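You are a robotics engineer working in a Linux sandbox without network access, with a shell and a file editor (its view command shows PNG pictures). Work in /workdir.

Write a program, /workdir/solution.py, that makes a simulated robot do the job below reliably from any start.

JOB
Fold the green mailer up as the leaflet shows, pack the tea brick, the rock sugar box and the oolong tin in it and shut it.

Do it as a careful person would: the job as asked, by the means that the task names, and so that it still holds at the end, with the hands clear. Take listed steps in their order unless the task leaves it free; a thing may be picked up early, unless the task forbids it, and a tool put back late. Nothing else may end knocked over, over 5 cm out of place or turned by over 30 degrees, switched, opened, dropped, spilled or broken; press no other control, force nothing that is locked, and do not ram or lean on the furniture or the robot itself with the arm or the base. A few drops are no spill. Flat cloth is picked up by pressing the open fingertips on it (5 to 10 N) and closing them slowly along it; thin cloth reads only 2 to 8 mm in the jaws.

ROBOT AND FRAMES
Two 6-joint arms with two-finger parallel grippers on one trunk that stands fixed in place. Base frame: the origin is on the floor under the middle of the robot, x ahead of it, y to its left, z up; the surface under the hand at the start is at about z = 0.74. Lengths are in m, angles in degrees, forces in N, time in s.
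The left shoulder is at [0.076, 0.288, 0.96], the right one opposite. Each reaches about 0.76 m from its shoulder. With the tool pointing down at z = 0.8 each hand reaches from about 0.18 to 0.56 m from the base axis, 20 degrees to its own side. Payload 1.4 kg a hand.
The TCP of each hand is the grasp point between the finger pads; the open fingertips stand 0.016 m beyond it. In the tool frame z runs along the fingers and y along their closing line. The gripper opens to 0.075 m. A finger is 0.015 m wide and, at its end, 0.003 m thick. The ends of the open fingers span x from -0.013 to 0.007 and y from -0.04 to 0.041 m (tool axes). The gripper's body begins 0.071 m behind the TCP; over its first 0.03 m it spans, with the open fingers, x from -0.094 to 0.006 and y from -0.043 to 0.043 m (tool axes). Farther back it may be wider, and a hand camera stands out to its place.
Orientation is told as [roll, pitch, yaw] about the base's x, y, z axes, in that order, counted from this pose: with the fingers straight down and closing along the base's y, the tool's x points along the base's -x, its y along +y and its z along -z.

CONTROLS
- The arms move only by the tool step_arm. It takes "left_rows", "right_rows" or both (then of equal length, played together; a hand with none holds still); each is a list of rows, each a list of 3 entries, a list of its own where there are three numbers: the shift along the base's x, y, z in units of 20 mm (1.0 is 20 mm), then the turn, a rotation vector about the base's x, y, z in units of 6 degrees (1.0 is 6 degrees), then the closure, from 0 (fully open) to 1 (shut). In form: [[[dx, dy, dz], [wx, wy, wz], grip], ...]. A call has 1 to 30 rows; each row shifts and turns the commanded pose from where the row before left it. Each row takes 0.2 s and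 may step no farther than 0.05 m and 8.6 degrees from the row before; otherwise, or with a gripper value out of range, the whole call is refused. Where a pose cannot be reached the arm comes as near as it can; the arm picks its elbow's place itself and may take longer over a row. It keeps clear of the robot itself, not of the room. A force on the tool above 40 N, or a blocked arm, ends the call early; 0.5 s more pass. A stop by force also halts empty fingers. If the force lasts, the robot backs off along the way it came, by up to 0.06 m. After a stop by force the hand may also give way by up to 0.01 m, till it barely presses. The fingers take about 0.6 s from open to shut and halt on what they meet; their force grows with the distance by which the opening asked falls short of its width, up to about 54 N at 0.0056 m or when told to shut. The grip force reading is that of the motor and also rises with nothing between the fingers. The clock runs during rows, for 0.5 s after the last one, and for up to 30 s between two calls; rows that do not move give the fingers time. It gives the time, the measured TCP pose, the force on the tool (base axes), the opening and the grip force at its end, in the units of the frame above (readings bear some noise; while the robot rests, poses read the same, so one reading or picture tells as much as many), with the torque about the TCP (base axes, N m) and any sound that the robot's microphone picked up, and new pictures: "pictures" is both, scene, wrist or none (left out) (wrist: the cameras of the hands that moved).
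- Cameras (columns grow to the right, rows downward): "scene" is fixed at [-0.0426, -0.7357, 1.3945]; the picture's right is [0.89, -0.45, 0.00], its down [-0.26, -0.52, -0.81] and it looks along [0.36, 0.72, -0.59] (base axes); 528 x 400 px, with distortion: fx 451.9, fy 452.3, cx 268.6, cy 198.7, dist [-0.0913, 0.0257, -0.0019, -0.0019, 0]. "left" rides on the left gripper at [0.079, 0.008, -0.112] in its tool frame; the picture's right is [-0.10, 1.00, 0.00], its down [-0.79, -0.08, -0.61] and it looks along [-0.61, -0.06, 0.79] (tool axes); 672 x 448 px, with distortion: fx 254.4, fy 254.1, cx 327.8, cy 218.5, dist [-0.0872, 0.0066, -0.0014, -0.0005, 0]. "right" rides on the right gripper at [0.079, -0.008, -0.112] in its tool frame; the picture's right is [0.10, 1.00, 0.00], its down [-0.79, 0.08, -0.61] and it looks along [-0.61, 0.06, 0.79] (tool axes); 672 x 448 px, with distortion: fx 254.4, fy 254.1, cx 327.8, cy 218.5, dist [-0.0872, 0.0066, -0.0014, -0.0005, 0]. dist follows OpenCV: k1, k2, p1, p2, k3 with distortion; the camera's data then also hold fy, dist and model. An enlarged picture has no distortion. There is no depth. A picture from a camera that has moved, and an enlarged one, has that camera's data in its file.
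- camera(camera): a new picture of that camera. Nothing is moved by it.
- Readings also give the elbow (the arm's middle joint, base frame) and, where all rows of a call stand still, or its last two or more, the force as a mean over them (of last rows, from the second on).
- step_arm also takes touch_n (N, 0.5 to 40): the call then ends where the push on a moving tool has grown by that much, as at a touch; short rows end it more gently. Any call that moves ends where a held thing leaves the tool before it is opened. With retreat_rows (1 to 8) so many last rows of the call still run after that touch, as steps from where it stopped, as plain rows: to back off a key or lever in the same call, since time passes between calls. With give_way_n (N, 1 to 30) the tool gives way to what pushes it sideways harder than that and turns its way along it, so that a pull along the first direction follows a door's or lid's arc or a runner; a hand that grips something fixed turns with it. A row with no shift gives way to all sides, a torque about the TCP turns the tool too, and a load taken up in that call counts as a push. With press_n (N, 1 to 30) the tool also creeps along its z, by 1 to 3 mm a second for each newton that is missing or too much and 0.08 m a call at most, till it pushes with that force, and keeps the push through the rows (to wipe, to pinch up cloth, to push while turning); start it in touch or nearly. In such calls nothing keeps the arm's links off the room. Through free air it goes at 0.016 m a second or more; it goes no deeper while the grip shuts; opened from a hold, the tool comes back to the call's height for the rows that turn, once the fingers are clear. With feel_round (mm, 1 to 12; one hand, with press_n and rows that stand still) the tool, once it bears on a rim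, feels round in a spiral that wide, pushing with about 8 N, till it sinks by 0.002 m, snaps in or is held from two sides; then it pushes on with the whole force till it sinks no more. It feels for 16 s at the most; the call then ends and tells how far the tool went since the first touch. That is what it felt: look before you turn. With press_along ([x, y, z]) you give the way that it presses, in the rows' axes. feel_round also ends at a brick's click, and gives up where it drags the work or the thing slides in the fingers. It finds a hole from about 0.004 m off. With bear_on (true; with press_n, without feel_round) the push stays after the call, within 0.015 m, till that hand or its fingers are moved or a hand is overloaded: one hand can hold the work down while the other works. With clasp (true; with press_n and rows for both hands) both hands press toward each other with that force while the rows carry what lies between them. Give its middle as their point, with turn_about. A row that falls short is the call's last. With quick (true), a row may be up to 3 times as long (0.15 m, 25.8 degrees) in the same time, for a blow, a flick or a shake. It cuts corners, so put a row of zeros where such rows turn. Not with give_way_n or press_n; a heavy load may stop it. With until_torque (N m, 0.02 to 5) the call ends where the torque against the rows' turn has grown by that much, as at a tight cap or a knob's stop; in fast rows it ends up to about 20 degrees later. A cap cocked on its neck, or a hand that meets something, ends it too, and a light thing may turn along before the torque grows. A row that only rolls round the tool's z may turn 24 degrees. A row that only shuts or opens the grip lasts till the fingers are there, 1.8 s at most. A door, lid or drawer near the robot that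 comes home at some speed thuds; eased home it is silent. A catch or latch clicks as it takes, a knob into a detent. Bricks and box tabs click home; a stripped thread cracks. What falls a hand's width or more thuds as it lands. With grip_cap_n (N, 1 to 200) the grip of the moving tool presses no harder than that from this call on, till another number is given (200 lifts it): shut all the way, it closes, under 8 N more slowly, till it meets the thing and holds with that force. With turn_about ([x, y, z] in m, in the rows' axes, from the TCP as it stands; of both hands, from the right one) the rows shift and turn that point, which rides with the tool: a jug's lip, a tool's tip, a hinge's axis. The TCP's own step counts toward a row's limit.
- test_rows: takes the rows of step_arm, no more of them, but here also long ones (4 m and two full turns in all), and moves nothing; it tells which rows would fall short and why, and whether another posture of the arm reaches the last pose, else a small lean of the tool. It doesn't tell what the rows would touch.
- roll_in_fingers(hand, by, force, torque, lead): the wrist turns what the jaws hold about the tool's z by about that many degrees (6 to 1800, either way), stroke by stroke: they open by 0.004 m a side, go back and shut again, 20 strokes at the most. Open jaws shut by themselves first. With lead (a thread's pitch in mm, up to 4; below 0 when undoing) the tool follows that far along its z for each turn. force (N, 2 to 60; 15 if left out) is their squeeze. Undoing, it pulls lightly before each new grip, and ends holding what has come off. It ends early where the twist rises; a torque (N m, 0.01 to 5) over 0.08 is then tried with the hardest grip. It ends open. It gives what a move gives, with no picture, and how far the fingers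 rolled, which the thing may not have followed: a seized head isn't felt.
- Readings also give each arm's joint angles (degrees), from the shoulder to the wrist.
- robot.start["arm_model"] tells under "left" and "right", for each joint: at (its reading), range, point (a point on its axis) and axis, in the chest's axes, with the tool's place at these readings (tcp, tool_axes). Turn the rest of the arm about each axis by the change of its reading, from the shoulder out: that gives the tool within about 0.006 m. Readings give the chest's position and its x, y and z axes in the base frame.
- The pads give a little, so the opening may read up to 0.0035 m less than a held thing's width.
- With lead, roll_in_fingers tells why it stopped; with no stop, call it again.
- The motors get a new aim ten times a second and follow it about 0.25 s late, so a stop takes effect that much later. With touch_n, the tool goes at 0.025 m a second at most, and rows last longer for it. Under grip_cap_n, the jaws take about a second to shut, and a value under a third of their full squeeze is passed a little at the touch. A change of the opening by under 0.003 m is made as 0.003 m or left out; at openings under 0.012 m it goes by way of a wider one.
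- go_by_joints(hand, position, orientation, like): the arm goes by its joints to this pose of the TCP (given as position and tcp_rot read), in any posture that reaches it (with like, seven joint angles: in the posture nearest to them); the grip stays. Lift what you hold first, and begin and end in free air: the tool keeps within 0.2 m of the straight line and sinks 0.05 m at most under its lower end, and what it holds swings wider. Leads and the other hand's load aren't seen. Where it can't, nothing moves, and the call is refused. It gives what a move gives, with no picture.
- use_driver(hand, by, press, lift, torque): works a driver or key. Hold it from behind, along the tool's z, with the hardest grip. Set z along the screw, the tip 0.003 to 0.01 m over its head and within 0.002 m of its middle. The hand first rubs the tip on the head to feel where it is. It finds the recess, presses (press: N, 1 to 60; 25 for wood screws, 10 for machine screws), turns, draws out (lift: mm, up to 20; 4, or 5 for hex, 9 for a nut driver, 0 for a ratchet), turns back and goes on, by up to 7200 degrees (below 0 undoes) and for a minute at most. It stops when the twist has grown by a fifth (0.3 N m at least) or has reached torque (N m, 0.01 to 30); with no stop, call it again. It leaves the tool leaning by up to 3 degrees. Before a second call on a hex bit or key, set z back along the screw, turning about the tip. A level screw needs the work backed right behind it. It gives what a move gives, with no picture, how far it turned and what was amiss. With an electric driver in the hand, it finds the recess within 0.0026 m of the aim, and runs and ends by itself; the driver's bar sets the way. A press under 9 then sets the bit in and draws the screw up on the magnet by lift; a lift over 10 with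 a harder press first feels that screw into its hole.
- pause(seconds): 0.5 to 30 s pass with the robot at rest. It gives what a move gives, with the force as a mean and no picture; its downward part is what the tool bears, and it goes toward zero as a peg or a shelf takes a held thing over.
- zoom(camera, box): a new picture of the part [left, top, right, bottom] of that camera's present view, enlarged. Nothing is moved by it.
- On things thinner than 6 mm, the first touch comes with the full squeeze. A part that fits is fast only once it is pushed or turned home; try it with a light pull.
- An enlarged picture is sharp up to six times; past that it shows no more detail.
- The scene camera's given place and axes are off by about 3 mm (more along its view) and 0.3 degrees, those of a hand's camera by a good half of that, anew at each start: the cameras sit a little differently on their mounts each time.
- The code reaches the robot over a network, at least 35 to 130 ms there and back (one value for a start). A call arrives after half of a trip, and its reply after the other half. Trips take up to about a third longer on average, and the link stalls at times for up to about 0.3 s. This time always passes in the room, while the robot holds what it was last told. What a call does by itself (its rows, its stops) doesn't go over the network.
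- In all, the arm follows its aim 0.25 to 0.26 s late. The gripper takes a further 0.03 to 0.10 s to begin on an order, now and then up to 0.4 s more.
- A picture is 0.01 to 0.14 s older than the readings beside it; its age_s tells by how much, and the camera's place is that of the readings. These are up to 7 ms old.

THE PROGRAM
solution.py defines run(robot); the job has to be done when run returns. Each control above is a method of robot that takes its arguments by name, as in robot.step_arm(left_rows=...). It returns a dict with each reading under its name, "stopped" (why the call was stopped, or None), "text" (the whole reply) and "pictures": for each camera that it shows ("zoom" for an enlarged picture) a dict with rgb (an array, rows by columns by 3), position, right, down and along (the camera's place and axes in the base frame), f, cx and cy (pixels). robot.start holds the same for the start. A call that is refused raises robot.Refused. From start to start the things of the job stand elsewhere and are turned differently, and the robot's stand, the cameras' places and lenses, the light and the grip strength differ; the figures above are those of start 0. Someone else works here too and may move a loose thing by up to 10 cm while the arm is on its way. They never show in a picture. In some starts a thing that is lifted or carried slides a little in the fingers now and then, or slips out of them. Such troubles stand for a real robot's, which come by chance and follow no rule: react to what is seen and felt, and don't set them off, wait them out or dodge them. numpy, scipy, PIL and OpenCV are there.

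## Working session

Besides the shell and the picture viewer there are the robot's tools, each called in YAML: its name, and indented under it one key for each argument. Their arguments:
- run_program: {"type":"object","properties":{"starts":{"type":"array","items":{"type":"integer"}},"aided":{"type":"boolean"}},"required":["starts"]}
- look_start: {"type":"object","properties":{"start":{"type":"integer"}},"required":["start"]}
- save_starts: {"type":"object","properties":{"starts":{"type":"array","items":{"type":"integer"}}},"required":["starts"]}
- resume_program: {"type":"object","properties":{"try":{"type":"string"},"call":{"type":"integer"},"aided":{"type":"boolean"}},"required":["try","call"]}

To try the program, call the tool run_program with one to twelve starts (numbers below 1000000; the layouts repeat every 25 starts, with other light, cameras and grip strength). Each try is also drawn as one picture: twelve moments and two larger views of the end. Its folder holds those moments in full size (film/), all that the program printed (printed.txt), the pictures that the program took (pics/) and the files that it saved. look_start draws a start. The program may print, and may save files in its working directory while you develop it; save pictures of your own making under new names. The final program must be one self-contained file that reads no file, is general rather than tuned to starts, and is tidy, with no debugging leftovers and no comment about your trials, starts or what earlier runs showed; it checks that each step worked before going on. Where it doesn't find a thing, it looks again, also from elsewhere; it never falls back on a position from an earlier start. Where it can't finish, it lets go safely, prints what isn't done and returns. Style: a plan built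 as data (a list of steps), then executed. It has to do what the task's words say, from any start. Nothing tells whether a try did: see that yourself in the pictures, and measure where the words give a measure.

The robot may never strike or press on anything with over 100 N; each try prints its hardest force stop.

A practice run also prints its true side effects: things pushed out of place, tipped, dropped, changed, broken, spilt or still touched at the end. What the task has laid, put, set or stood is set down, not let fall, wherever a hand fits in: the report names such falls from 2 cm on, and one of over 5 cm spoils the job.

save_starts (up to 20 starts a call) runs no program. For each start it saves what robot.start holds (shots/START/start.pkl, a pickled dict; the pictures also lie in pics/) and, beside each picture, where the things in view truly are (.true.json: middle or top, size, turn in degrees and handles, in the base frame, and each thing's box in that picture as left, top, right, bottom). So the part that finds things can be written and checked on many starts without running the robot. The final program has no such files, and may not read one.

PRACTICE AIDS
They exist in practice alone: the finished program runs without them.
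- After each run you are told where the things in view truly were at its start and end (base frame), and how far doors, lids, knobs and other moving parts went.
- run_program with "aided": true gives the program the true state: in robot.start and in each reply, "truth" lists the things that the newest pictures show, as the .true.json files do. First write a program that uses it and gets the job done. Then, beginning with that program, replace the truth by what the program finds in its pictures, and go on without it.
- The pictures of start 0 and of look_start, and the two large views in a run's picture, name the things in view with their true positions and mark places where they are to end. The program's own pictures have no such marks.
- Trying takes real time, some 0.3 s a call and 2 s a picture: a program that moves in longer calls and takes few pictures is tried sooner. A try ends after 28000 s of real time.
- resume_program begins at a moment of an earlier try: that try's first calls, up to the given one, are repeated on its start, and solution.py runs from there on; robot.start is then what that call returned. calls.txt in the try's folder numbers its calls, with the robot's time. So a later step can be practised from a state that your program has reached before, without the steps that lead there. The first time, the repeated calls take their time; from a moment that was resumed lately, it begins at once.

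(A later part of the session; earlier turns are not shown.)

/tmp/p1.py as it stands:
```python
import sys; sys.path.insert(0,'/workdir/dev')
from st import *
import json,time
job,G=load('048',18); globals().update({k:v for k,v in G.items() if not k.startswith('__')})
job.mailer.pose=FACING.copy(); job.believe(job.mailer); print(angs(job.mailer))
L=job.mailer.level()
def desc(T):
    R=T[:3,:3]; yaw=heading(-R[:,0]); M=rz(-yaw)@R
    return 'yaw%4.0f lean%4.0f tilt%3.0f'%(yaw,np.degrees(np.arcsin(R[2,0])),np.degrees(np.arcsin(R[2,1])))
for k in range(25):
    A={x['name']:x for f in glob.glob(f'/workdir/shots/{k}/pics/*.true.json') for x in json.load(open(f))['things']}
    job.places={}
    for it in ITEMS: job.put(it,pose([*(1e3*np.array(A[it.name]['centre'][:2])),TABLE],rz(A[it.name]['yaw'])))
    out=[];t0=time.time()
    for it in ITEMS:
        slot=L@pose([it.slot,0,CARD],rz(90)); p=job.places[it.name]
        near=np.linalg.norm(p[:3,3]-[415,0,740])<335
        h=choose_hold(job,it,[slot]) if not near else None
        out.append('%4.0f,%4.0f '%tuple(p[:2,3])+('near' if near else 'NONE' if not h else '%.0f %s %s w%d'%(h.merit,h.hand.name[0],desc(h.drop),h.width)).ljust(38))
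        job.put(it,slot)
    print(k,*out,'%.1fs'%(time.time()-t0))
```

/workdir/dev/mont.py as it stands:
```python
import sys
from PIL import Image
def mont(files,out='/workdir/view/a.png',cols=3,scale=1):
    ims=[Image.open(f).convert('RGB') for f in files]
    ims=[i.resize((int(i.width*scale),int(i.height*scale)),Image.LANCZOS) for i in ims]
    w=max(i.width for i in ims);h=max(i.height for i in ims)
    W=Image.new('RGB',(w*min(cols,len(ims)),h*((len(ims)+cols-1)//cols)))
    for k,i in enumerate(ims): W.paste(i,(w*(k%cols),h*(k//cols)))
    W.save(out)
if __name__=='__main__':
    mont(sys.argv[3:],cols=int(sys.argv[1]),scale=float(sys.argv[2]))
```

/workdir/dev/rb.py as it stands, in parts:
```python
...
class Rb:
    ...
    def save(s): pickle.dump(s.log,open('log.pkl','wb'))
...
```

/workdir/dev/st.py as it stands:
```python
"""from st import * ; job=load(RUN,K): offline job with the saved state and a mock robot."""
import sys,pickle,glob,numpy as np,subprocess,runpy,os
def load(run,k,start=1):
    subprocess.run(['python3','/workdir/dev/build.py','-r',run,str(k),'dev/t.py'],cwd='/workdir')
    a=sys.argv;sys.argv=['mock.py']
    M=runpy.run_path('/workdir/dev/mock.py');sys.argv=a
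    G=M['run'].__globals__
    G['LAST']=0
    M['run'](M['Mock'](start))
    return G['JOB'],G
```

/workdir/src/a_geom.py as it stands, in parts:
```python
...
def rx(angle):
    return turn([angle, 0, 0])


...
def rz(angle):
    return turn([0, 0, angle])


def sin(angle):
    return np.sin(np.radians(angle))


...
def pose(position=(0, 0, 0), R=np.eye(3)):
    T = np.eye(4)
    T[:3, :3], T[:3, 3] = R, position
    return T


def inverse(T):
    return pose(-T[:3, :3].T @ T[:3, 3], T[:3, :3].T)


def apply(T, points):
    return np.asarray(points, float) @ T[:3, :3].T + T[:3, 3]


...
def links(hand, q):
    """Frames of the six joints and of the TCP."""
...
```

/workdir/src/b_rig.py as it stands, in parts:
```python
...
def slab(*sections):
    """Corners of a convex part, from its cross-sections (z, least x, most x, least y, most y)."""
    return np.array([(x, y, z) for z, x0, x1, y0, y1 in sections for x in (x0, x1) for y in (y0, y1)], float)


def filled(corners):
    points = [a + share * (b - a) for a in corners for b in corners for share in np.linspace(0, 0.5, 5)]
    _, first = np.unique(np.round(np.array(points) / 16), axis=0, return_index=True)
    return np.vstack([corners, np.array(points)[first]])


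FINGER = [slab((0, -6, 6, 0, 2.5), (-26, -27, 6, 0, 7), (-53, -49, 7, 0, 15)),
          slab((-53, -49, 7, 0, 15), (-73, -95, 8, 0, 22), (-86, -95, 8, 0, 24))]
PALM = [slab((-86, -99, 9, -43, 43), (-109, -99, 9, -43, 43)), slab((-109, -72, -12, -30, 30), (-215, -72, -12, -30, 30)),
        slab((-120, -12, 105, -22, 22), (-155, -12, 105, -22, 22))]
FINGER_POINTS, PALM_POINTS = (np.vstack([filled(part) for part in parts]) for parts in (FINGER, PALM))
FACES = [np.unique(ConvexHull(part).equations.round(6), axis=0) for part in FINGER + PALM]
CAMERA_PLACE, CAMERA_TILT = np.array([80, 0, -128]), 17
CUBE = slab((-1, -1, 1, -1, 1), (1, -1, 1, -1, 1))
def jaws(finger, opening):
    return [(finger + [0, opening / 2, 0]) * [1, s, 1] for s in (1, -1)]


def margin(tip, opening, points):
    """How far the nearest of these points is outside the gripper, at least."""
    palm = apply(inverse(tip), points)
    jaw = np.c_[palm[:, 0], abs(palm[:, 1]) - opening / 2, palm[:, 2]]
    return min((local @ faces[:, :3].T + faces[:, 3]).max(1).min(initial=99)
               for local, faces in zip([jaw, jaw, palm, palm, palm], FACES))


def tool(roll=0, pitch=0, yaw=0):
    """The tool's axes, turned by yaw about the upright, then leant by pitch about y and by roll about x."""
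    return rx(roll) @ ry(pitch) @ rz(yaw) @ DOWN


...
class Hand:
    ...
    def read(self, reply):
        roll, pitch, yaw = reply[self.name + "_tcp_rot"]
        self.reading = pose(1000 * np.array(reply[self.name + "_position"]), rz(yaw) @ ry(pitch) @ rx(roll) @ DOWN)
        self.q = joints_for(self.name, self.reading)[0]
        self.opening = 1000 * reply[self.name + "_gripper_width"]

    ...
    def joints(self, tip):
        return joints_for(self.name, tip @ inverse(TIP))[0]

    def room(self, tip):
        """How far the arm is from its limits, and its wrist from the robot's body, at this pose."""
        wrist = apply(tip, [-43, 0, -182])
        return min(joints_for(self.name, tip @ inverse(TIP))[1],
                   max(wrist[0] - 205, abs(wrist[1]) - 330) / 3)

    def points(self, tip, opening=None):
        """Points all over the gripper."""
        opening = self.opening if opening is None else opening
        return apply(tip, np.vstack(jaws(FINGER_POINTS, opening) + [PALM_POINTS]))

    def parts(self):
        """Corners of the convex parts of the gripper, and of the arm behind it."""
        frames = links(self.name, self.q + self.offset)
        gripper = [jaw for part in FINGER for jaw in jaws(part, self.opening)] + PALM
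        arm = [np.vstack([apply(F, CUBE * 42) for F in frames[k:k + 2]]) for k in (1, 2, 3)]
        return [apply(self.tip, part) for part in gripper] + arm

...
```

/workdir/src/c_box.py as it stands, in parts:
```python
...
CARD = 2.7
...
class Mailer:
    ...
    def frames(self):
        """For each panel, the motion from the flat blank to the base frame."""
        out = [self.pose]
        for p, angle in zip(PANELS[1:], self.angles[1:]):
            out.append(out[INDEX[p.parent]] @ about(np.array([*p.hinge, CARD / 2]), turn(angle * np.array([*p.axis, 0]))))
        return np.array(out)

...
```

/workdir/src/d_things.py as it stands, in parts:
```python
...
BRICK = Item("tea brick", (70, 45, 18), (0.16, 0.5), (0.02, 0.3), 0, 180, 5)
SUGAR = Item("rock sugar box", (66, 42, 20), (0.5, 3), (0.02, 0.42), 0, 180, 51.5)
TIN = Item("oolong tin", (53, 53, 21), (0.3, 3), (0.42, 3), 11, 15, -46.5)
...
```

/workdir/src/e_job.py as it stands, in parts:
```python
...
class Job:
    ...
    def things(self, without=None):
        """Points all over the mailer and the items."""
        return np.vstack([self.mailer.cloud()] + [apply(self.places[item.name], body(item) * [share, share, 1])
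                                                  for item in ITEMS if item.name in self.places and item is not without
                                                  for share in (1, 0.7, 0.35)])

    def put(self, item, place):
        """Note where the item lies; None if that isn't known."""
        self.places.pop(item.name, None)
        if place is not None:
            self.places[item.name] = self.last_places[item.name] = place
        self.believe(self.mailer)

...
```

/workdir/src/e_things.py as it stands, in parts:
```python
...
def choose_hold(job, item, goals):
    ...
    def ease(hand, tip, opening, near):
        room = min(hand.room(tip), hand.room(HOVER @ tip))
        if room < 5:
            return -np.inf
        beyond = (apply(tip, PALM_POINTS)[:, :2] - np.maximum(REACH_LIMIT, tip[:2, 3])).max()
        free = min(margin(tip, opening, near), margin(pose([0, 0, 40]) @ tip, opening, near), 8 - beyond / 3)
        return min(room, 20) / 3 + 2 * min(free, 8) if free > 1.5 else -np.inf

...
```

resume_program:
  try: "048_start1"
  call: 438
  aided: true

```text
start 1: the program ran to its end; ended at 1249 s after 95 calls; force stops 0; side effects: none; picture: runs/054_start1/film.png
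truly, at the start (base frame, m): green mailer middle [0.44, -0.079, 0.741], turned 1.0 degrees; tea brick middle [0.369, -0.382, 0.749], turned -7.0 degrees; green mailer inside top [0.44, -0.075, 0.743], turned 1.0 degrees; rock sugar box middle [0.478, -0.285, 0.75], turned -161.0 degrees; oolong tin middle [0.355, 0.316, 0.75], turned 75.0 degrees; green mailer left front ear middle [0.32, -0.167, 0.741], turned to -0.0 degrees (shut 90.0, open 0.0); green mailer left back ear middle [0.318, 0.006, 0.741], turned to 0.0 degrees (shut 90.0, open 0.0); green mailer left lid wing middle [0.33, 0.096, 0.741], turned to 0.0 degrees (shut 90.0, open 0.0); green mailer front wall middle [0.441, -0.167, 0.741], turned to 0.0 degrees (shut 90.0, open 0.0); green mailer left outer wall middle [0.313, -0.08, 0.741], turned to -0.0 degrees (shut 90.0, open 0.0); green mailer left wall top middle [0.28, -0.081, 0.741], turned to 0.0 degrees (shut 90.0, open 0.0); green mailer left inner wall middle [0.249, -0.081, 0.741], turned to 0.0 degrees (shut 90.0, open 0.0); green mailer back wall middle [0.439, 0.009, 0.741], turned to -0.0 degrees (shut 90.0, open 0.0); green mailer lid middle [0.438, 0.096, 0.741], turned to -0.0 degrees (shut 90.0, open 0.0); green mailer tuck flap middle [0.437, 0.178, 0.741], turned to -0.0 degrees (shut 90.0, open 0.0); green mailer right front ear middle [0.562, -0.164, 0.741], turned to -0.0 degrees (shut 90.0, open 0.0)
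truly, at the end (base frame, m): green mailer middle [0.439, 0.008, 0.741], turned -92.0 degrees; tea brick middle [0.439, 0.001, 0.752], turned -1.0 degrees; green mailer inside top [0.443, 0.008, 0.743], turned -92.0 degrees; rock sugar box middle [0.436, -0.05, 0.753], turned -1.0 degrees; oolong tin middle [0.435, 0.053, 0.753], turned -88.0 degrees; green mailer front wall middle [0.379, 0.01, 0.77], turned to 89.8 degrees (shut 90.0, open 0.0); green mailer lid middle [0.503, 0.006, 0.857], turned to -4.3 degrees (shut 90.0, open 0.0); green mailer right wall top middle [0.436, -0.087, 0.799], turned to 92.9 degrees (shut 90.0, open 0.0); green mailer left wall top middle [0.441, 0.103, 0.8], turned to 86.8 degrees (shut 90.0, open 0.0); green mailer tuck flap middle [0.511, 0.006, 0.939], turned to -0.0 degrees (shut 90.0, open 0.0); green mailer right inner wall middle [0.436, -0.083, 0.771], turned to 86.4 degrees (shut 90.0, open 0.0); green mailer back wall middle [0.498, 0.007, 0.771], turned to 89.1 degrees (shut 90.0, open 0.0); green mailer right outer wall middle [0.436, -0.09, 0.771], turned to 89.5 degrees (shut 90.0, open 0.0); green mailer left inner wall middle [0.441, 0.099, 0.771], turned to 92.5 degrees (shut 90.0, open 0.0); green mailer right lid wing middle [0.5, -0.102, 0.858], turned to 1.2 degrees (shut 90.0, open 0.0); green mailer left outer wall middle [0.441, 0.107, 0.771], turned to 89.5 degrees (shut 90.0, open 0.0)
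truly, parts that move: green mailer left front ear turns from 90 (shut) to 0 (open) degrees: -0 at the start, -0 to -0 on the way, -0 at the end; green mailer left back ear turns from 90 (shut) to 0 (open) degrees: 0 at the start, 0 to 89.5 on the way, 89.5 at the end; green mailer left lid wing turns from 90 (shut) to 0 (open) degrees: 0 at the start, 0 to 0.8 on the way, 0.8 at the end; green mailer front wall turns from 90 (shut) to 0 (open) degrees: 0 at the start, 0 to 90 on the way, 89.8 at the end; green mailer left outer wall turns from 90 (shut) to 0 (open) degrees: -0 at the start, -0 to 89.5 on the way, 89.5 at the end; green mailer left wall top turns from 90 (shut) to 0 (open) degrees: 0 at the start, 0 to 86.8 on the way, 86.8 at the end; green mailer left inner wall turns from 90 (shut) to 0 (open) degrees: 0 at the start, 0 to 92.5 on the way, 92.5 at the end; green mailer back wall turns from 90 (shut) to 0 (open) degrees: -0 at the start, -0 to 90.4 on the way, 89.1 at the end
5.0,5.0,-90.0 t0 fr=90 ba=90 li=-3 LFE=90 LBE=90 LW=90 LT=87 LI=92 RFE=90 RBE=90 RW=90 RT=93 RI=86 RG=1 ~fl,LFE,LG,RFE,RBE
#465 seen [5.8 4.5 2.7] T@435.0,5.0,-90.0 t0 fr=90 ba=90 li=-3 LFE=90 LBE=90 LW=90 LT=87 LI=92 RFE=90 RBE=90 RW=90 RT=93 RI=86 RG=1 ~LFE,LBE,RFE,RBE,RW
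#465 [18] pack the tea brick (1s) @426.5,-1.8,-90.4 fr=90 ba=90 li=-3 LFE=90 LBE=90 LW=90 LT=87 LI=92 RFE=90 RBE=90 RW=90 RT=93 RI=86 RG=1 | T@435.0,5.0,-90.0 t0 fr=90 ba=90 li=-3 LFE=90 LBE=90 LW=90 LT=87 LI=92 RFE=90 RBE=90 RW=90 RT=93 RI=86 RG=1 ~LFE,LBE,RFE,RBE,RW
   items  brick[ 6.  1. 12.]y-90t0
#468 hover [-2.5  1.5  0. ] -0.1 T@435.0,5.0,-90.0 t0 fr=90 ba=90 li=-3 LFE=90 LBE=90 LW=90 LT=87 LI=92 RFE=90 RBE=90 RW=90 RT=93 RI=86 RG=1 ~fr,LFE,LBE,RFE,RBE
#474 gripped 65.4 of 66 [ 0.1 -0.5 -0.8] T@435.0,5.0,-90.0 t0 fr=90 ba=90 li=-3 LFE=90 LBE=90 LW=90 LT=87 LI=92 RFE=90 RBE=90 RW=90 RT=93 RI=86 RG=1 ~fr,LFE,LBE,RFE,RBE
#483 down [0.2 1.  0.4] T@436.0,5.0,-90.0 t0 fr=90 ba=90 li=-7 LFE=90 LBE=90 LW=90 LT=87 LI=92 RFE=90 RBE=90 RW=90 RT=93 RI=86 RG=1 ~LFE,LBE,LG,RFE,RBE
#489 seen [56.1  7.5  2.7] T@437.0,8.0,-91.0 t0 fr=90 ba=89 li=-4 LFE=90 LBE=90 LW=90 LT=87 LI=92 RFE=90 RBE=90 RW=90 RT=93 RI=86 RG=1 ~LFE,LBE,LG,RFE,RBE
#489 [19] pack the rock sugar box (1s) @426.5,-1.8,-90.4 fr=90 ba=90 li=-3 LFE=90 LBE=90 LW=90 LT=87 LI=92 RFE=90 RBE=90 RW=90 RT=93 RI=86 RG=1 | T@437.0,8.0,-91.0 t0 fr=90 ba=89 li=-4 LFE=90 LBE=90 LW=90 LT=87 LI=92 RFE=90 RBE=90 RW=90 RT=93 RI=86 RG=1 ~LFE,LBE,LG,RFE,RBE
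   items  brick[ 7.   1.1 12. ]y-90t0 box[58. -1. 13.]y-89t0
#510 hover [-0.6 -0.8  0. ] 0.0 T@437.0,8.0,-91.0 t0 fr=90 ba=89 li=-4 LFE=90 LBE=90 LW=90 LT=87 LI=92 RFE=90 RBE=90 RW=90 RT=93 RI=86 RG=1 ~
#514 gripped 52.5 of 53 [-2.4  0.3 -0.9] T@437.0,8.0,-91.0 t0 fr=90 ba=89 li=-4 LFE=90 LBE=90 LW=90 LT=87 LI=92 RFE=90 RBE=90 RW=90 RT=93 RI=86 RG=1 ~
#526 down [-2.   1.5 -1.5] T@437.0,8.0,-91.0 t0 fr=90 ba=89 li=-6 LFE=90 LBE=90 LW=90 LT=87 LI=92 RFE=90 RBE=90 RW=90 RT=93 RI=86 RG=1 ~
#533 seen [-49.7   2.2   2.7] T@439.0,8.0,-92.0 t0 fr=90 ba=89 li=-4 LFE=90 LBE=90 LW=90 LT=87 LI=92 RFE=90 RBE=90 RW=90 RT=93 RI=86 RG=1 ~LFE,LBE,LG,RFE,RBE
#533 [20] pack the oolong tin (2s) @426.5,-1.8,-90.4 fr=90 ba=90 li=-3 LFE=90 LBE=90 LW=90 LT=87 LI=92 RFE=90 RBE=90 RW=90 RT=93 RI=86 RG=1 | T@439.0,8.0,-92.0 t0 fr=90 ba=89 li=-4 LFE=90 LBE=90 LW=90 LT=87 LI=92 RFE=90 RBE=90 RW=90 RT=93 RI=86 RG=1 ~LFE,LBE,LG,RFE,RBE
   items  brick[ 7.   0.2 12. ]y-89t0 box[58.1 -1.  13. ]y-89t0 tin[-44.8  -5.6  13. ]y4t0
```

```bash
cd /workdir && cut -c1-150 runs/054_start1/printed.txt; ls runs/054_start1 runs/054_start1/pics | head -60
```

```text
#446 hover [-1.1  2.3  0. ] -0.6 T@436.0,6.0,-90.0 t0 fr=90 ba=90 li=-3 LFE=90 LBE=90 LW=90 LT=87 LI=92 RFE=90 RBE=90 RW=90 RT=93 RI=86 RG=1 ~fr,ba,LF
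#450 gripped 44.7 of 45 [-3.4  0.9 -1.7] T@436.0,6.0,-90.0 t0 fr=90 ba=90 li=-3 LFE=90 LBE=90 LW=90 LT=87 LI=92 RFE=90 RBE=90 RW=90 RT=93 RI=86 RG=1 ~
#460 down [-1.2 -0.7 -1.5] T@435.0,5.0,-90.0 t0 fr=90 ba=90 li=-3 LFE=90 LBE=90 LW=90 LT=87 LI=92 RFE=90 RBE=90 RW=90 RT=93 RI=86 RG=1 ~fl,LFE,LG,RFE,
#465 seen [5.8 4.5 2.7] T@435.0,5.0,-90.0 t0 fr=90 ba=90 li=-3 LFE=90 LBE=90 LW=90 LT=87 LI=92 RFE=90 RBE=90 RW=90 RT=93 RI=86 RG=1 ~LFE,LBE,RFE,RBE,R
#465 [18] pack the tea brick (1s) @426.5,-1.8,-90.4 fr=90 ba=90 li=-3 LFE=90 LBE=90 LW=90 LT=87 LI=92 RFE=90 RBE=90 RW=90 RT=93 RI=86 RG=1 | T@435.0,5
   items  brick[ 6.  1. 12.]y-90t0
#468 hover [-2.5  1.5  0. ] -0.1 T@435.0,5.0,-90.0 t0 fr=90 ba=90 li=-3 LFE=90 LBE=90 LW=90 LT=87 LI=92 RFE=90 RBE=90 RW=90 RT=93 RI=86 RG=1 ~fr,LFE,L
#474 gripped 65.4 of 66 [ 0.1 -0.5 -0.8] T@435.0,5.0,-90.0 t0 fr=90 ba=90 li=-3 LFE=90 LBE=90 LW=90 LT=87 LI=92 RFE=90 RBE=90 RW=90 RT=93 RI=86 RG=1 ~
#483 down [0.2 1.  0.4] T@436.0,5.0,-90.0 t0 fr=90 ba=90 li=-7 LFE=90 LBE=90 LW=90 LT=87 LI=92 RFE=90 RBE=90 RW=90 RT=93 RI=86 RG=1 ~LFE,LBE,LG,RFE,RB
#489 seen [56.1  7.5  2.7] T@437.0,8.0,-91.0 t0 fr=90 ba=89 li=-4 LFE=90 LBE=90 LW=90 LT=87 LI=92 RFE=90 RBE=90 RW=90 RT=93 RI=86 RG=1 ~LFE,LBE,LG,RFE
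#489 [19] pack the rock sugar box (1s) @426.5,-1.8,-90.4 fr=90 ba=90 li=-3 LFE=90 LBE=90 LW=90 LT=87 LI=92 RFE=90 RBE=90 RW=90 RT=93 RI=86 RG=1 | T@43
   items  brick[ 7.   1.1 12. ]y-90t0 box[58. -1. 13.]y-89t0
#510 hover [-0.6 -0.8  0. ] 0.0 T@437.0,8.0,-91.0 t0 fr=90 ba=89 li=-4 LFE=90 LBE=90 LW=90 LT=87 LI=92 RFE=90 RBE=90 RW=90 RT=93 RI=86 RG=1 ~
#514 gripped 52.5 of 53 [-2.4  0.3 -0.9] T@437.0,8.0,-91.0 t0 fr=90 ba=89 li=-4 LFE=90 LBE=90 LW=90 LT=87 LI=92 RFE=90 RBE=90 RW=90 RT=93 RI=86 RG=1 ~
#526 down [-2.   1.5 -1.5] T@437.0,8.0,-91.0 t0 fr=90 ba=89 li=-6 LFE=90 LBE=90 LW=90 LT=87 LI=92 RFE=90 RBE=90 RW=90 RT=93 RI=86 RG=1 ~
#533 seen [-49.7   2.2   2.7] T@439.0,8.0,-92.0 t0 fr=90 ba=89 li=-4 LFE=90 LBE=90 LW=90 LT=87 LI=92 RFE=90 RBE=90 RW=90 RT=93 RI=86 RG=1 ~LFE,LBE,LG,
#533 [20] pack the oolong tin (2s) @426.5,-1.8,-90.4 fr=90 ba=90 li=-3 LFE=90 LBE=90 LW=90 LT=87 LI=92 RFE=90 RBE=90 RW=90 RT=93 RI=86 RG=1 | T@439.0,
   items  brick[ 7.   0.2 12. ]y-89t0 box[58.1 -1.  13. ]y-89t0 tin[-44.8  -5.6  13. ]y4t0
runs/054_start1:
calls.txt
film
film.png
pics
printed.txt
solution.py
st19.pkl
st20.pkl
st21.pkl

runs/054_start1/pics:
502_scene.json
502_scene.png
505_right.json
505_right.png
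510_right.json
510_right.png
529_right.json
529_right.png
533_right.json
533_right.png
554_right.json
554_right.png
557_right.json
557_right.png
561_left.json
561_left.png
565_right.json
565_right.png
570_left.json
570_left.png
576_left.json
576_left.png
600_right.json
600_right.png
```

View /workdir/runs/054_start1/film.png

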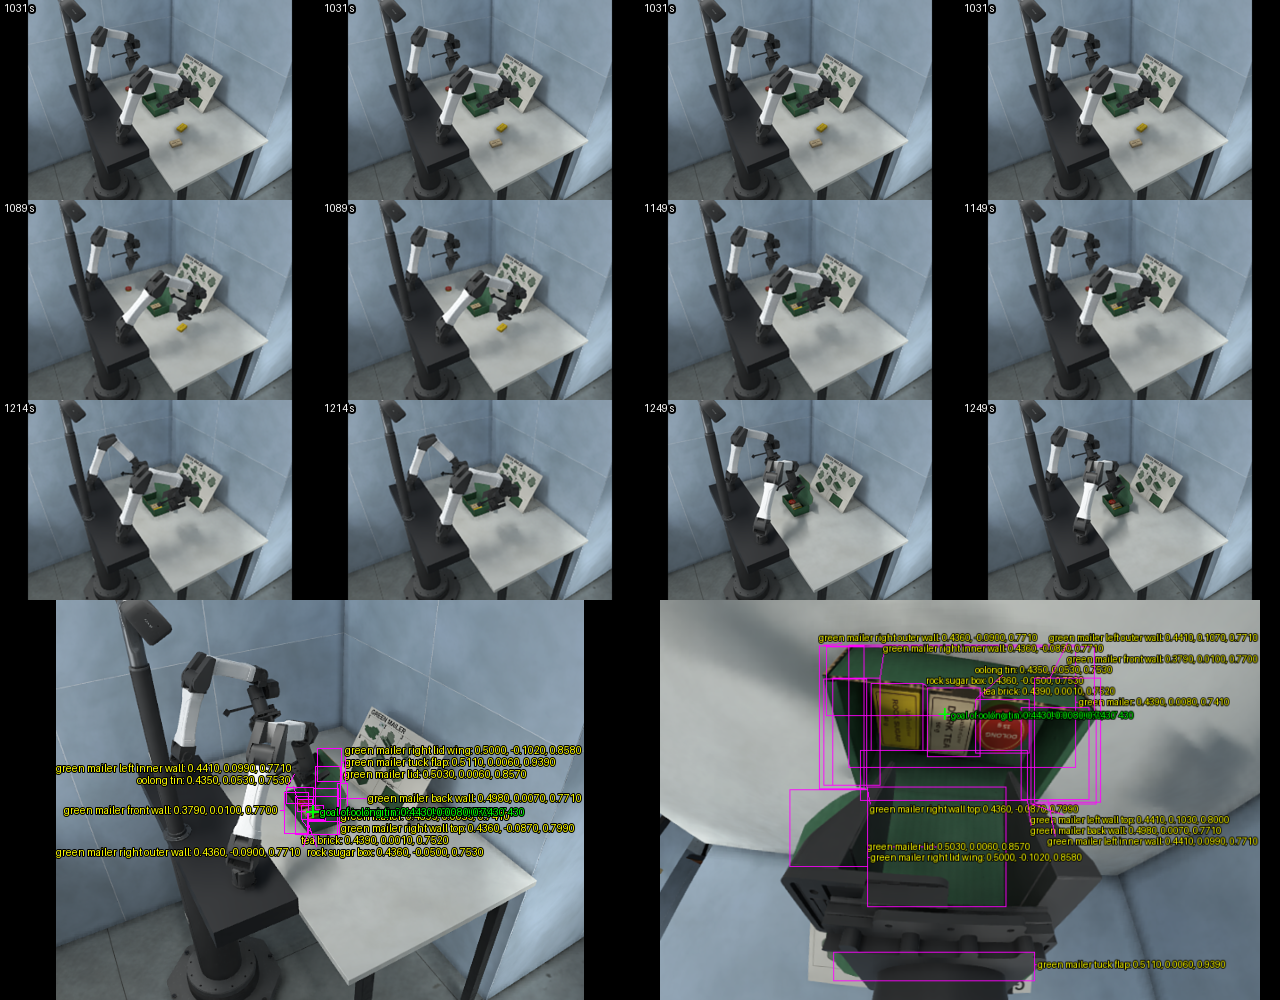

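```bash
cd /workdir && ls runs/054_start1/film runs/053_start1/*.png && python3 dev/mont.py 2 1.0 runs/053_start1/past.png runs/051_start1/turned.png
```

```text
runs/053_start1/end.png
runs/053_start1/film.png
runs/053_start1/in.png
runs/053_start1/past.png
runs/053_start1/pressed.png
runs/053_start1/touch.png

runs/054_start1/film:
00_1031s.png
01_1031s.png
02_1031s.png
03_1031s.png
04_1089s.png
05_1089s.png
06_1149s.png
07_1149s.png
08_1214s.png
09_1214s.png
10_1249s.png
11_1249s.png
```

View /workdir/view/a.png

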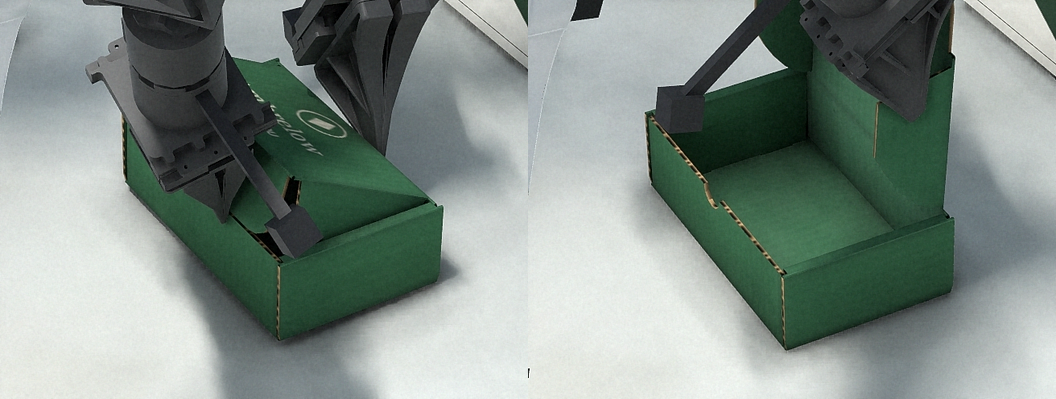

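```bash
cd /workdir && python3 - <<'E'
from PIL import Image
a=Image.open('runs/054_start1/film/08_1214s.png');print(a.size)
b=Image.open('runs/054_start1/film/04_1089s.png')
W=Image.new('RGB',(1400,640))
W.paste(a.crop((150,50,370,250)).resize((700,640),Image.LANCZOS),(0,0))
W.paste(b.crop((170,90,390,290)).resize((700,640),Image.LANCZOS),(700,0))
W.point(lambda v:min(255,int(v*1.6))).save('view/a.png')
E
```

```text
(640, 400)
```

View /workdir/view/a.png

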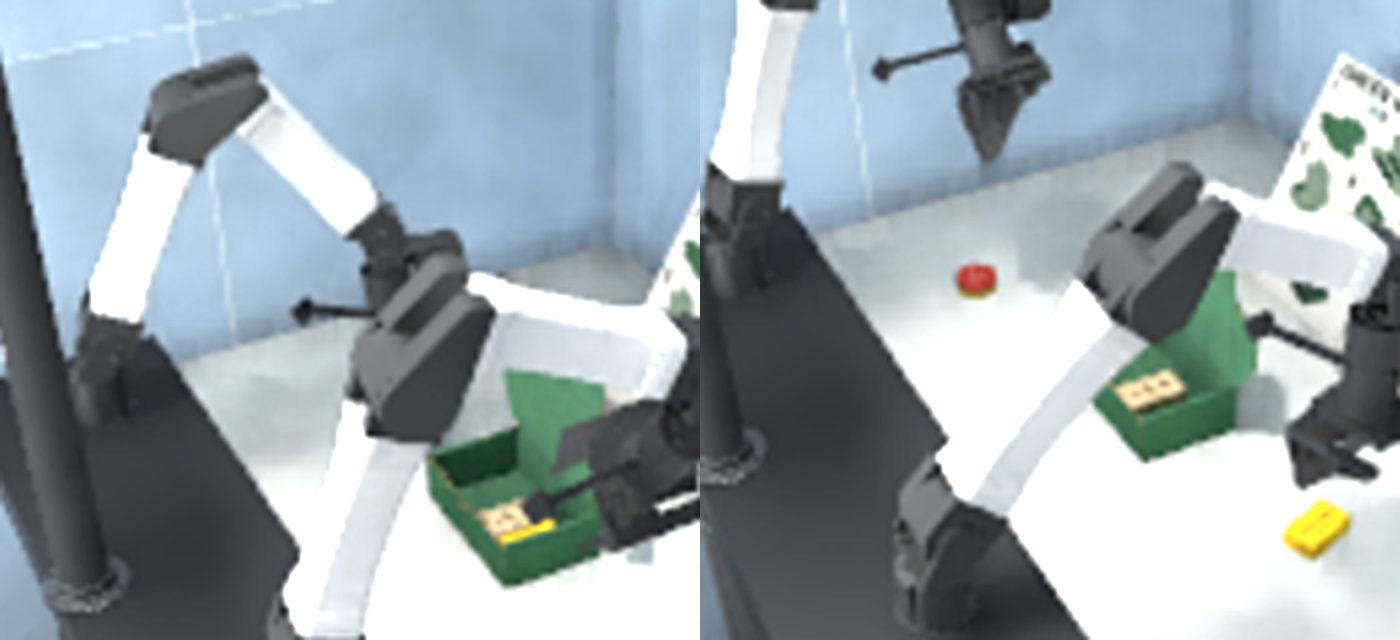

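```bash
cd /workdir && python3 - <<'E'
s=open('src/b_rig.py').read()
a=s.index('def margin(');b=s.index('def tool(')
s=s[:a]+s[b:]
s=s.replace('''FINGER_POINTS, PALM_POINTS = (np.vstack([filled(part) for part in parts]) for parts in (FINGER, PALM))
''','''WRIST = slab((-29, 0, 86, -29, 29), (29, 0, 86, -29, 29))     # the fifth joint's motor, in that joint's frame
FINGER_POINTS, PALM_POINTS, WRIST_POINTS = (np.vstack([filled(part) for part in parts]) for parts in (FINGER, PALM, [WRIST]))
''')
s=s.replace("for part in FINGER + PALM]\nCAMERA","for part in FINGER + PALM + [WRIST]]\nCAMERA")
s=s.replace('''        return apply(tip, np.vstack(jaws(FINGER_POINTS, opening) + [PALM_POINTS]))
''','''        return np.vstack([apply(tip, np.vstack(jaws(FINGER_POINTS, opening) + [PALM_POINTS])), apply(self.wrist(tip), WRIST_POINTS)])

    def wrist(self, tip):
        return links(self.name, self.joints(tip))[4]

    def margin(self, tip, opening, points):
        """How far the nearest of these points is outside the gripper and the wrist, at least."""
        palm, wrist = apply(inverse(tip), points), apply(inverse(self.wrist(tip)), points)
        jaw = np.c_[palm[:, 0], abs(palm[:, 1]) - opening / 2, palm[:, 2]]
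        return min((local @ faces[:, :3].T + faces[:, 3]).max(1).min(initial=99)
                   for local, faces in zip([jaw, jaw, palm, palm, palm, wrist], FACES))
''')
s=s.replace('''        return [apply(self.tip, part) for part in gripper] + arm''','''        return [apply(self.tip, part) for part in gripper] + arm + [apply(frames[4], WRIST)]''')
open('src/b_rig.py','w').write(s)
s=open('src/e_things.py').read()
s=s.replace(" margin(tip"," hand.margin(tip").replace("min(margin(tip","min(hand.margin(tip").replace(", margin(pose",", hand.margin(pose")
open('src/e_things.py','w').write(s)
E
grep -n "margin" src/*.py
cat > /tmp/p2.py <<'E'
exec(open('/tmp/p1.py').read().split('for k in range(25)')[0])
job.places={}
job.put(BRICK,L@pose([5,0,CARD],rz(90)))
for it,hand in ((BRICK,job.rig.right),(SUGAR,job.rig.right),(SUGAR,job.rig.left),(TIN,job.rig.left)):
 th=job.things(without=it);th=th[th[:,2]>745];out=[]
 for Y in (-5,0,5,10):
  slot=L@pose([it.slot,Y,CARD],rz(90))
  for yaw,lean,tilt in product((0,90,180,270),(0,-15,-25,-31,-42),(-14,-9,-4,0,4,9,14)):
    w=it.size[1-yaw%180//90];axes=rz(yaw)@tool(0,lean)
    t=slot@pose([0,0,w/2*abs(sin(tilt))],rz(yaw)@rx(tilt)@rz(-yaw))@pose(axes@[3,0,7]+[0,0,12+4*abs(sin(lean))],axes)
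    a=8*round(it.slot/50)
    if hand.room(t)<0 or w>68: continue
    m=[hand.margin(pose([0,0,z])@t,w+6,th) for z in (0,20,50)]+[min(hand.margin(pose([0,-a,z])@t,w,th) for z in (0,20,50))]
    out.append((min(m),f'{it.name} {hand.name} {Y} {desc(t)} {w} {np.round(m,1)}'))
 for m,o in sorted(out)[::-1][:7]: print(o)
 for m,o in out:
   if ' 0 yaw  90 lean   0 tilt -4' in o or '0 yaw -91 lean -15 tilt  4' in o or ' 0 yaw -90 lean -15 tilt  4' in o: print('   used',o)
E
python3 /tmp/p2.py
```

```text
src/b_rig.py:100:    def margin(self, tip, opening, points):
src/e_things.py:18:        if inside and hand.room(tip) > 6 and hand.margin(tip, FULL_OPEN, rig.obstacles) > 7:
src/e_things.py:54:        free = min(hand.margin(tip, opening, near), hand.margin(pose([0, 0, 40]) @ tip, opening, near), 8 - beyond / 3)
try 048_start1 call 438
fr=90 ba=90 li=-3 LFE=90 LBE=90 LW=90 LT=87 LI=92 RFE=90 RBE=90 RW=90 RT=93 RI=86 RG=1
tea brick right 0 yaw  -0 lean -31 tilt  0 45 [15.3 15.4 16.4 15.3]
tea brick right 0 yaw  -2 lean -31 tilt  4 45 [14.  14.8 16.1 14. ]
tea brick right 0 yaw   2 lean -31 tilt -4 45 [13.9 14.7 16.2 13.9]
tea brick right 0 yaw  -5 lean -31 tilt  9 45 [13.3 14.9 16.  13.3]
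tea brick right 0 yaw   5 lean -31 tilt -9 45 [13.2 14.9 15.8 13.2]
tea brick right -5 yaw  -0 lean -31 tilt  0 45 [13.1 19.5 20.6 13.1]
tea brick right -5 yaw  -2 lean -31 tilt  4 45 [11.7 18.8 20.1 11.7]
rock sugar box right 5 yaw  92 lean -15 tilt -9 66 [ 1.7  2.3 11.2  2.4]
rock sugar box right 10 yaw  90 lean   0 tilt-14 66 [ 1.7  9.9 10.7  4.5]
rock sugar box right 5 yaw  90 lean   0 tilt -9 66 [2.5 3.  2.8 1.6]
rock sugar box right 10 yaw  94 lean -15 tilt-14 66 [ 0.7 10.4 11.7  3.2]
rock sugar box right 0 yaw   2 lean -25 tilt -4 42 [-0.3  5.2  6.9  0.1]
rock sugar box right -5 yaw   2 lean -25 tilt -4 42 [-0.6  5.2 11.2 -0.2]
rock sugar box right 5 yaw  94 lean -25 tilt -9 66 [ 0.   1.9  9.7 -0.7]
   used rock sugar box right 0 yaw  90 lean   0 tilt -4 66 [-6.  -4.  -3.7 -6. ]
rock sugar box left 10 yaw -92 lean -15 tilt  9 66 [4.1 5.4 6.8 3.9]
rock sugar box left 10 yaw -94 lean -25 tilt  9 66 [2.  3.3 5.5 3. ]
rock sugar box left 5 yaw -92 lean -15 tilt  9 66 [ 1.7  9.7 11.3  3.8]
rock sugar box left 10 yaw -94 lean -15 tilt 14 66 [ 0.7 10.5 11.7  3. ]
rock sugar box left 5 yaw -94 lean -25 tilt  9 66 [ 0.   6.5 10.   2.8]
rock sugar box left 10 yaw -95 lean -31 tilt  9 66 [-0.1  1.6  4.8  0.2]
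rock sugar box left 0 yaw -91 lean -15 tilt  4 66 [-0.2  2.5  8.7  4.6]
   used rock sugar box left 0 yaw -91 lean -15 tilt  4 66 [-0.2  2.5  8.7  4.6]
   used rock sugar box left 10 yaw -91 lean -15 tilt  4 66 [-8.3 -5.2 -0.8 -1.9]
oolong tin left 10 yaw -90 lean   0 tilt 14 53 [6.9 9.8 9.2 7.3]
oolong tin left 10 yaw -94 lean -15 tilt 14 53 [ 5.3 10.2 17.1  7.9]
oolong tin left 0 yaw -90 lean   0 tilt  9 53 [3.9 6.4 6.3 3.9]
oolong tin left 5 yaw -90 lean   0 tilt 14 53 [ 2.8 12.3 12.2  5.6]
oolong tin left 0 yaw -92 lean -15 tilt  9 53 [ 2.7  6.6 11.8  5.1]
oolong tin left 10 yaw -96 lean -24 tilt 14 53 [ 3.9 10.5 16.6  1.9]
oolong tin left 5 yaw -92 lean -15 tilt  9 53 [ 2.6  3.  11.   1.5]
   used oolong tin left 0 yaw -91 lean -15 tilt  4 53 [-5.4 -5.4  2.4 -6.6]
   used oolong tin left 10 yaw -91 lean -15 tilt  4 53 [-13.  -12.3   0.4 -13.3]
```

```bash
cd /workdir && cat > /tmp/p2.py <<'E'
exec(open('/tmp/p1.py').read().split('for k in range(25)')[0])
job.places={}
for it,hand,X,land in ((BRICK,job.rig.right,50,44),(SUGAR,job.rig.right,-4,-7),(TIN,job.rig.left,-47,-55)):
 th=job.things(without=it);th=th[th[:,2]>745];out=[]
 if it is TIN: th=th[np.abs(th[:,1]-0)>0]
 for Y in (-12,-6,0,6):
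  slot=L@pose([X,Y,CARD],rz(90))
  for yaw,lean,tilt in product(range(0,360,15 if it is TIN else 90),(0,-15,-23,-31,-42),(-13,-7,0,7,13)):
    w=it.size[1-yaw%180//90];axes=rz(yaw)@tool(0,lean)
    t=slot@pose([0,0,w/2*abs(sin(tilt))],rz(yaw)@rx(tilt)@rz(-yaw))@pose(axes@[3,0,7]+[0,0,12+4*abs(sin(lean))],axes)
    if hand.room(t)<0 or w>68: continue
    m=[hand.margin(pose([0,0,z])@t,w+6,th) for z in (0,20,50)]+[min(hand.margin(pose([0,X-land,z])@t,w,th) for z in (0,20,50))]
    out.append((min(m),f'{it.name} {hand.name} {Y} {desc(t)} {w} {np.round(m,1)}'))
 for m,o in sorted(out)[::-1][:8]: print(o)
 job.put(it,L@pose([X,0,CARD],rz(90)))
E
python3 /tmp/p2.py
```

```text
try 048_start1 call 438
fr=90 ba=90 li=-3 LFE=90 LBE=90 LW=90 LT=87 LI=92 RFE=90 RBE=90 RW=90 RT=93 RI=86 RG=1
tea brick right 0 yaw   8 lean -30 tilt-13 45 [12.  13.  14.2 11.7]
tea brick right -12 yaw   5 lean -22 tilt-13 45 [11.5 12.6 13.9 11.7]
tea brick right 6 yaw   8 lean -30 tilt-13 45 [ 8.8  9.7 11.   8.6]
tea brick right -6 yaw   8 lean -30 tilt-13 45 [ 7.8 13.2 14.3  7.8]
tea brick right -12 yaw   3 lean -23 tilt -7 45 [ 7.6 10.3 13.7 11.7]
tea brick right -6 yaw   3 lean -23 tilt -7 45 [6.9 7.7 9.7 7.3]
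tea brick right -6 yaw   5 lean -22 tilt-13 45 [6.8 7.5 9.1 7. ]
tea brick right 0 yaw   4 lean -31 tilt -7 45 [ 6.3  9.4 13.6 13.6]
rock sugar box right -6 yaw   5 lean -22 tilt-13 42 [6.7 7.7 8.9 6.9]
rock sugar box right -6 yaw   8 lean -30 tilt-13 42 [ 6.6 13.8 20.7  7.8]
rock sugar box right 6 yaw   8 lean -30 tilt-13 42 [ 6.3  9.3 10.8  8.7]
rock sugar box right -12 yaw   5 lean -22 tilt-13 42 [ 6.3 12.6 14.2 11.7]
rock sugar box right 0 yaw   8 lean -30 tilt-13 42 [ 5.9 13.5 15.9 11.8]
rock sugar box right -6 yaw   3 lean -23 tilt -7 42 [4.7 7.8 9.6 7.5]
rock sugar box right 6 yaw   4 lean -31 tilt -7 42 [ 4.7  9.1 11.2  9.4]
rock sugar box right -12 yaw   3 lean -23 tilt -7 42 [ 4.6 10.  14.1 10.5]
oolong tin left 6 yaw -90 lean   0 tilt 13 53 [3.8 9.9 9.1 7.5]
oolong tin left 6 yaw -93 lean -15 tilt 13 53 [ 3.5 10.9 18.3  6. ]
oolong tin left 6 yaw -95 lean -22 tilt 13 53 [ 2.3  9.9 18.9  3.7]
oolong tin left 6 yaw-105 lean  -0 tilt  7 53 [2.3 4.8 4.5 2.2]
oolong tin left 6 yaw -78 lean -23 tilt  7 53 [1.2 1.6 5.7 1.2]
oolong tin left 6 yaw -78 lean -15 tilt 13 53 [ 0.8  9.3 11.4  2.4]
oolong tin left -6 yaw -90 lean   0 tilt  7 53 [0.8 6.5 6.3 3.6]
oolong tin left 0 yaw -77 lean -15 tilt  7 53 [0.5 1.  6.5 0.6]
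```

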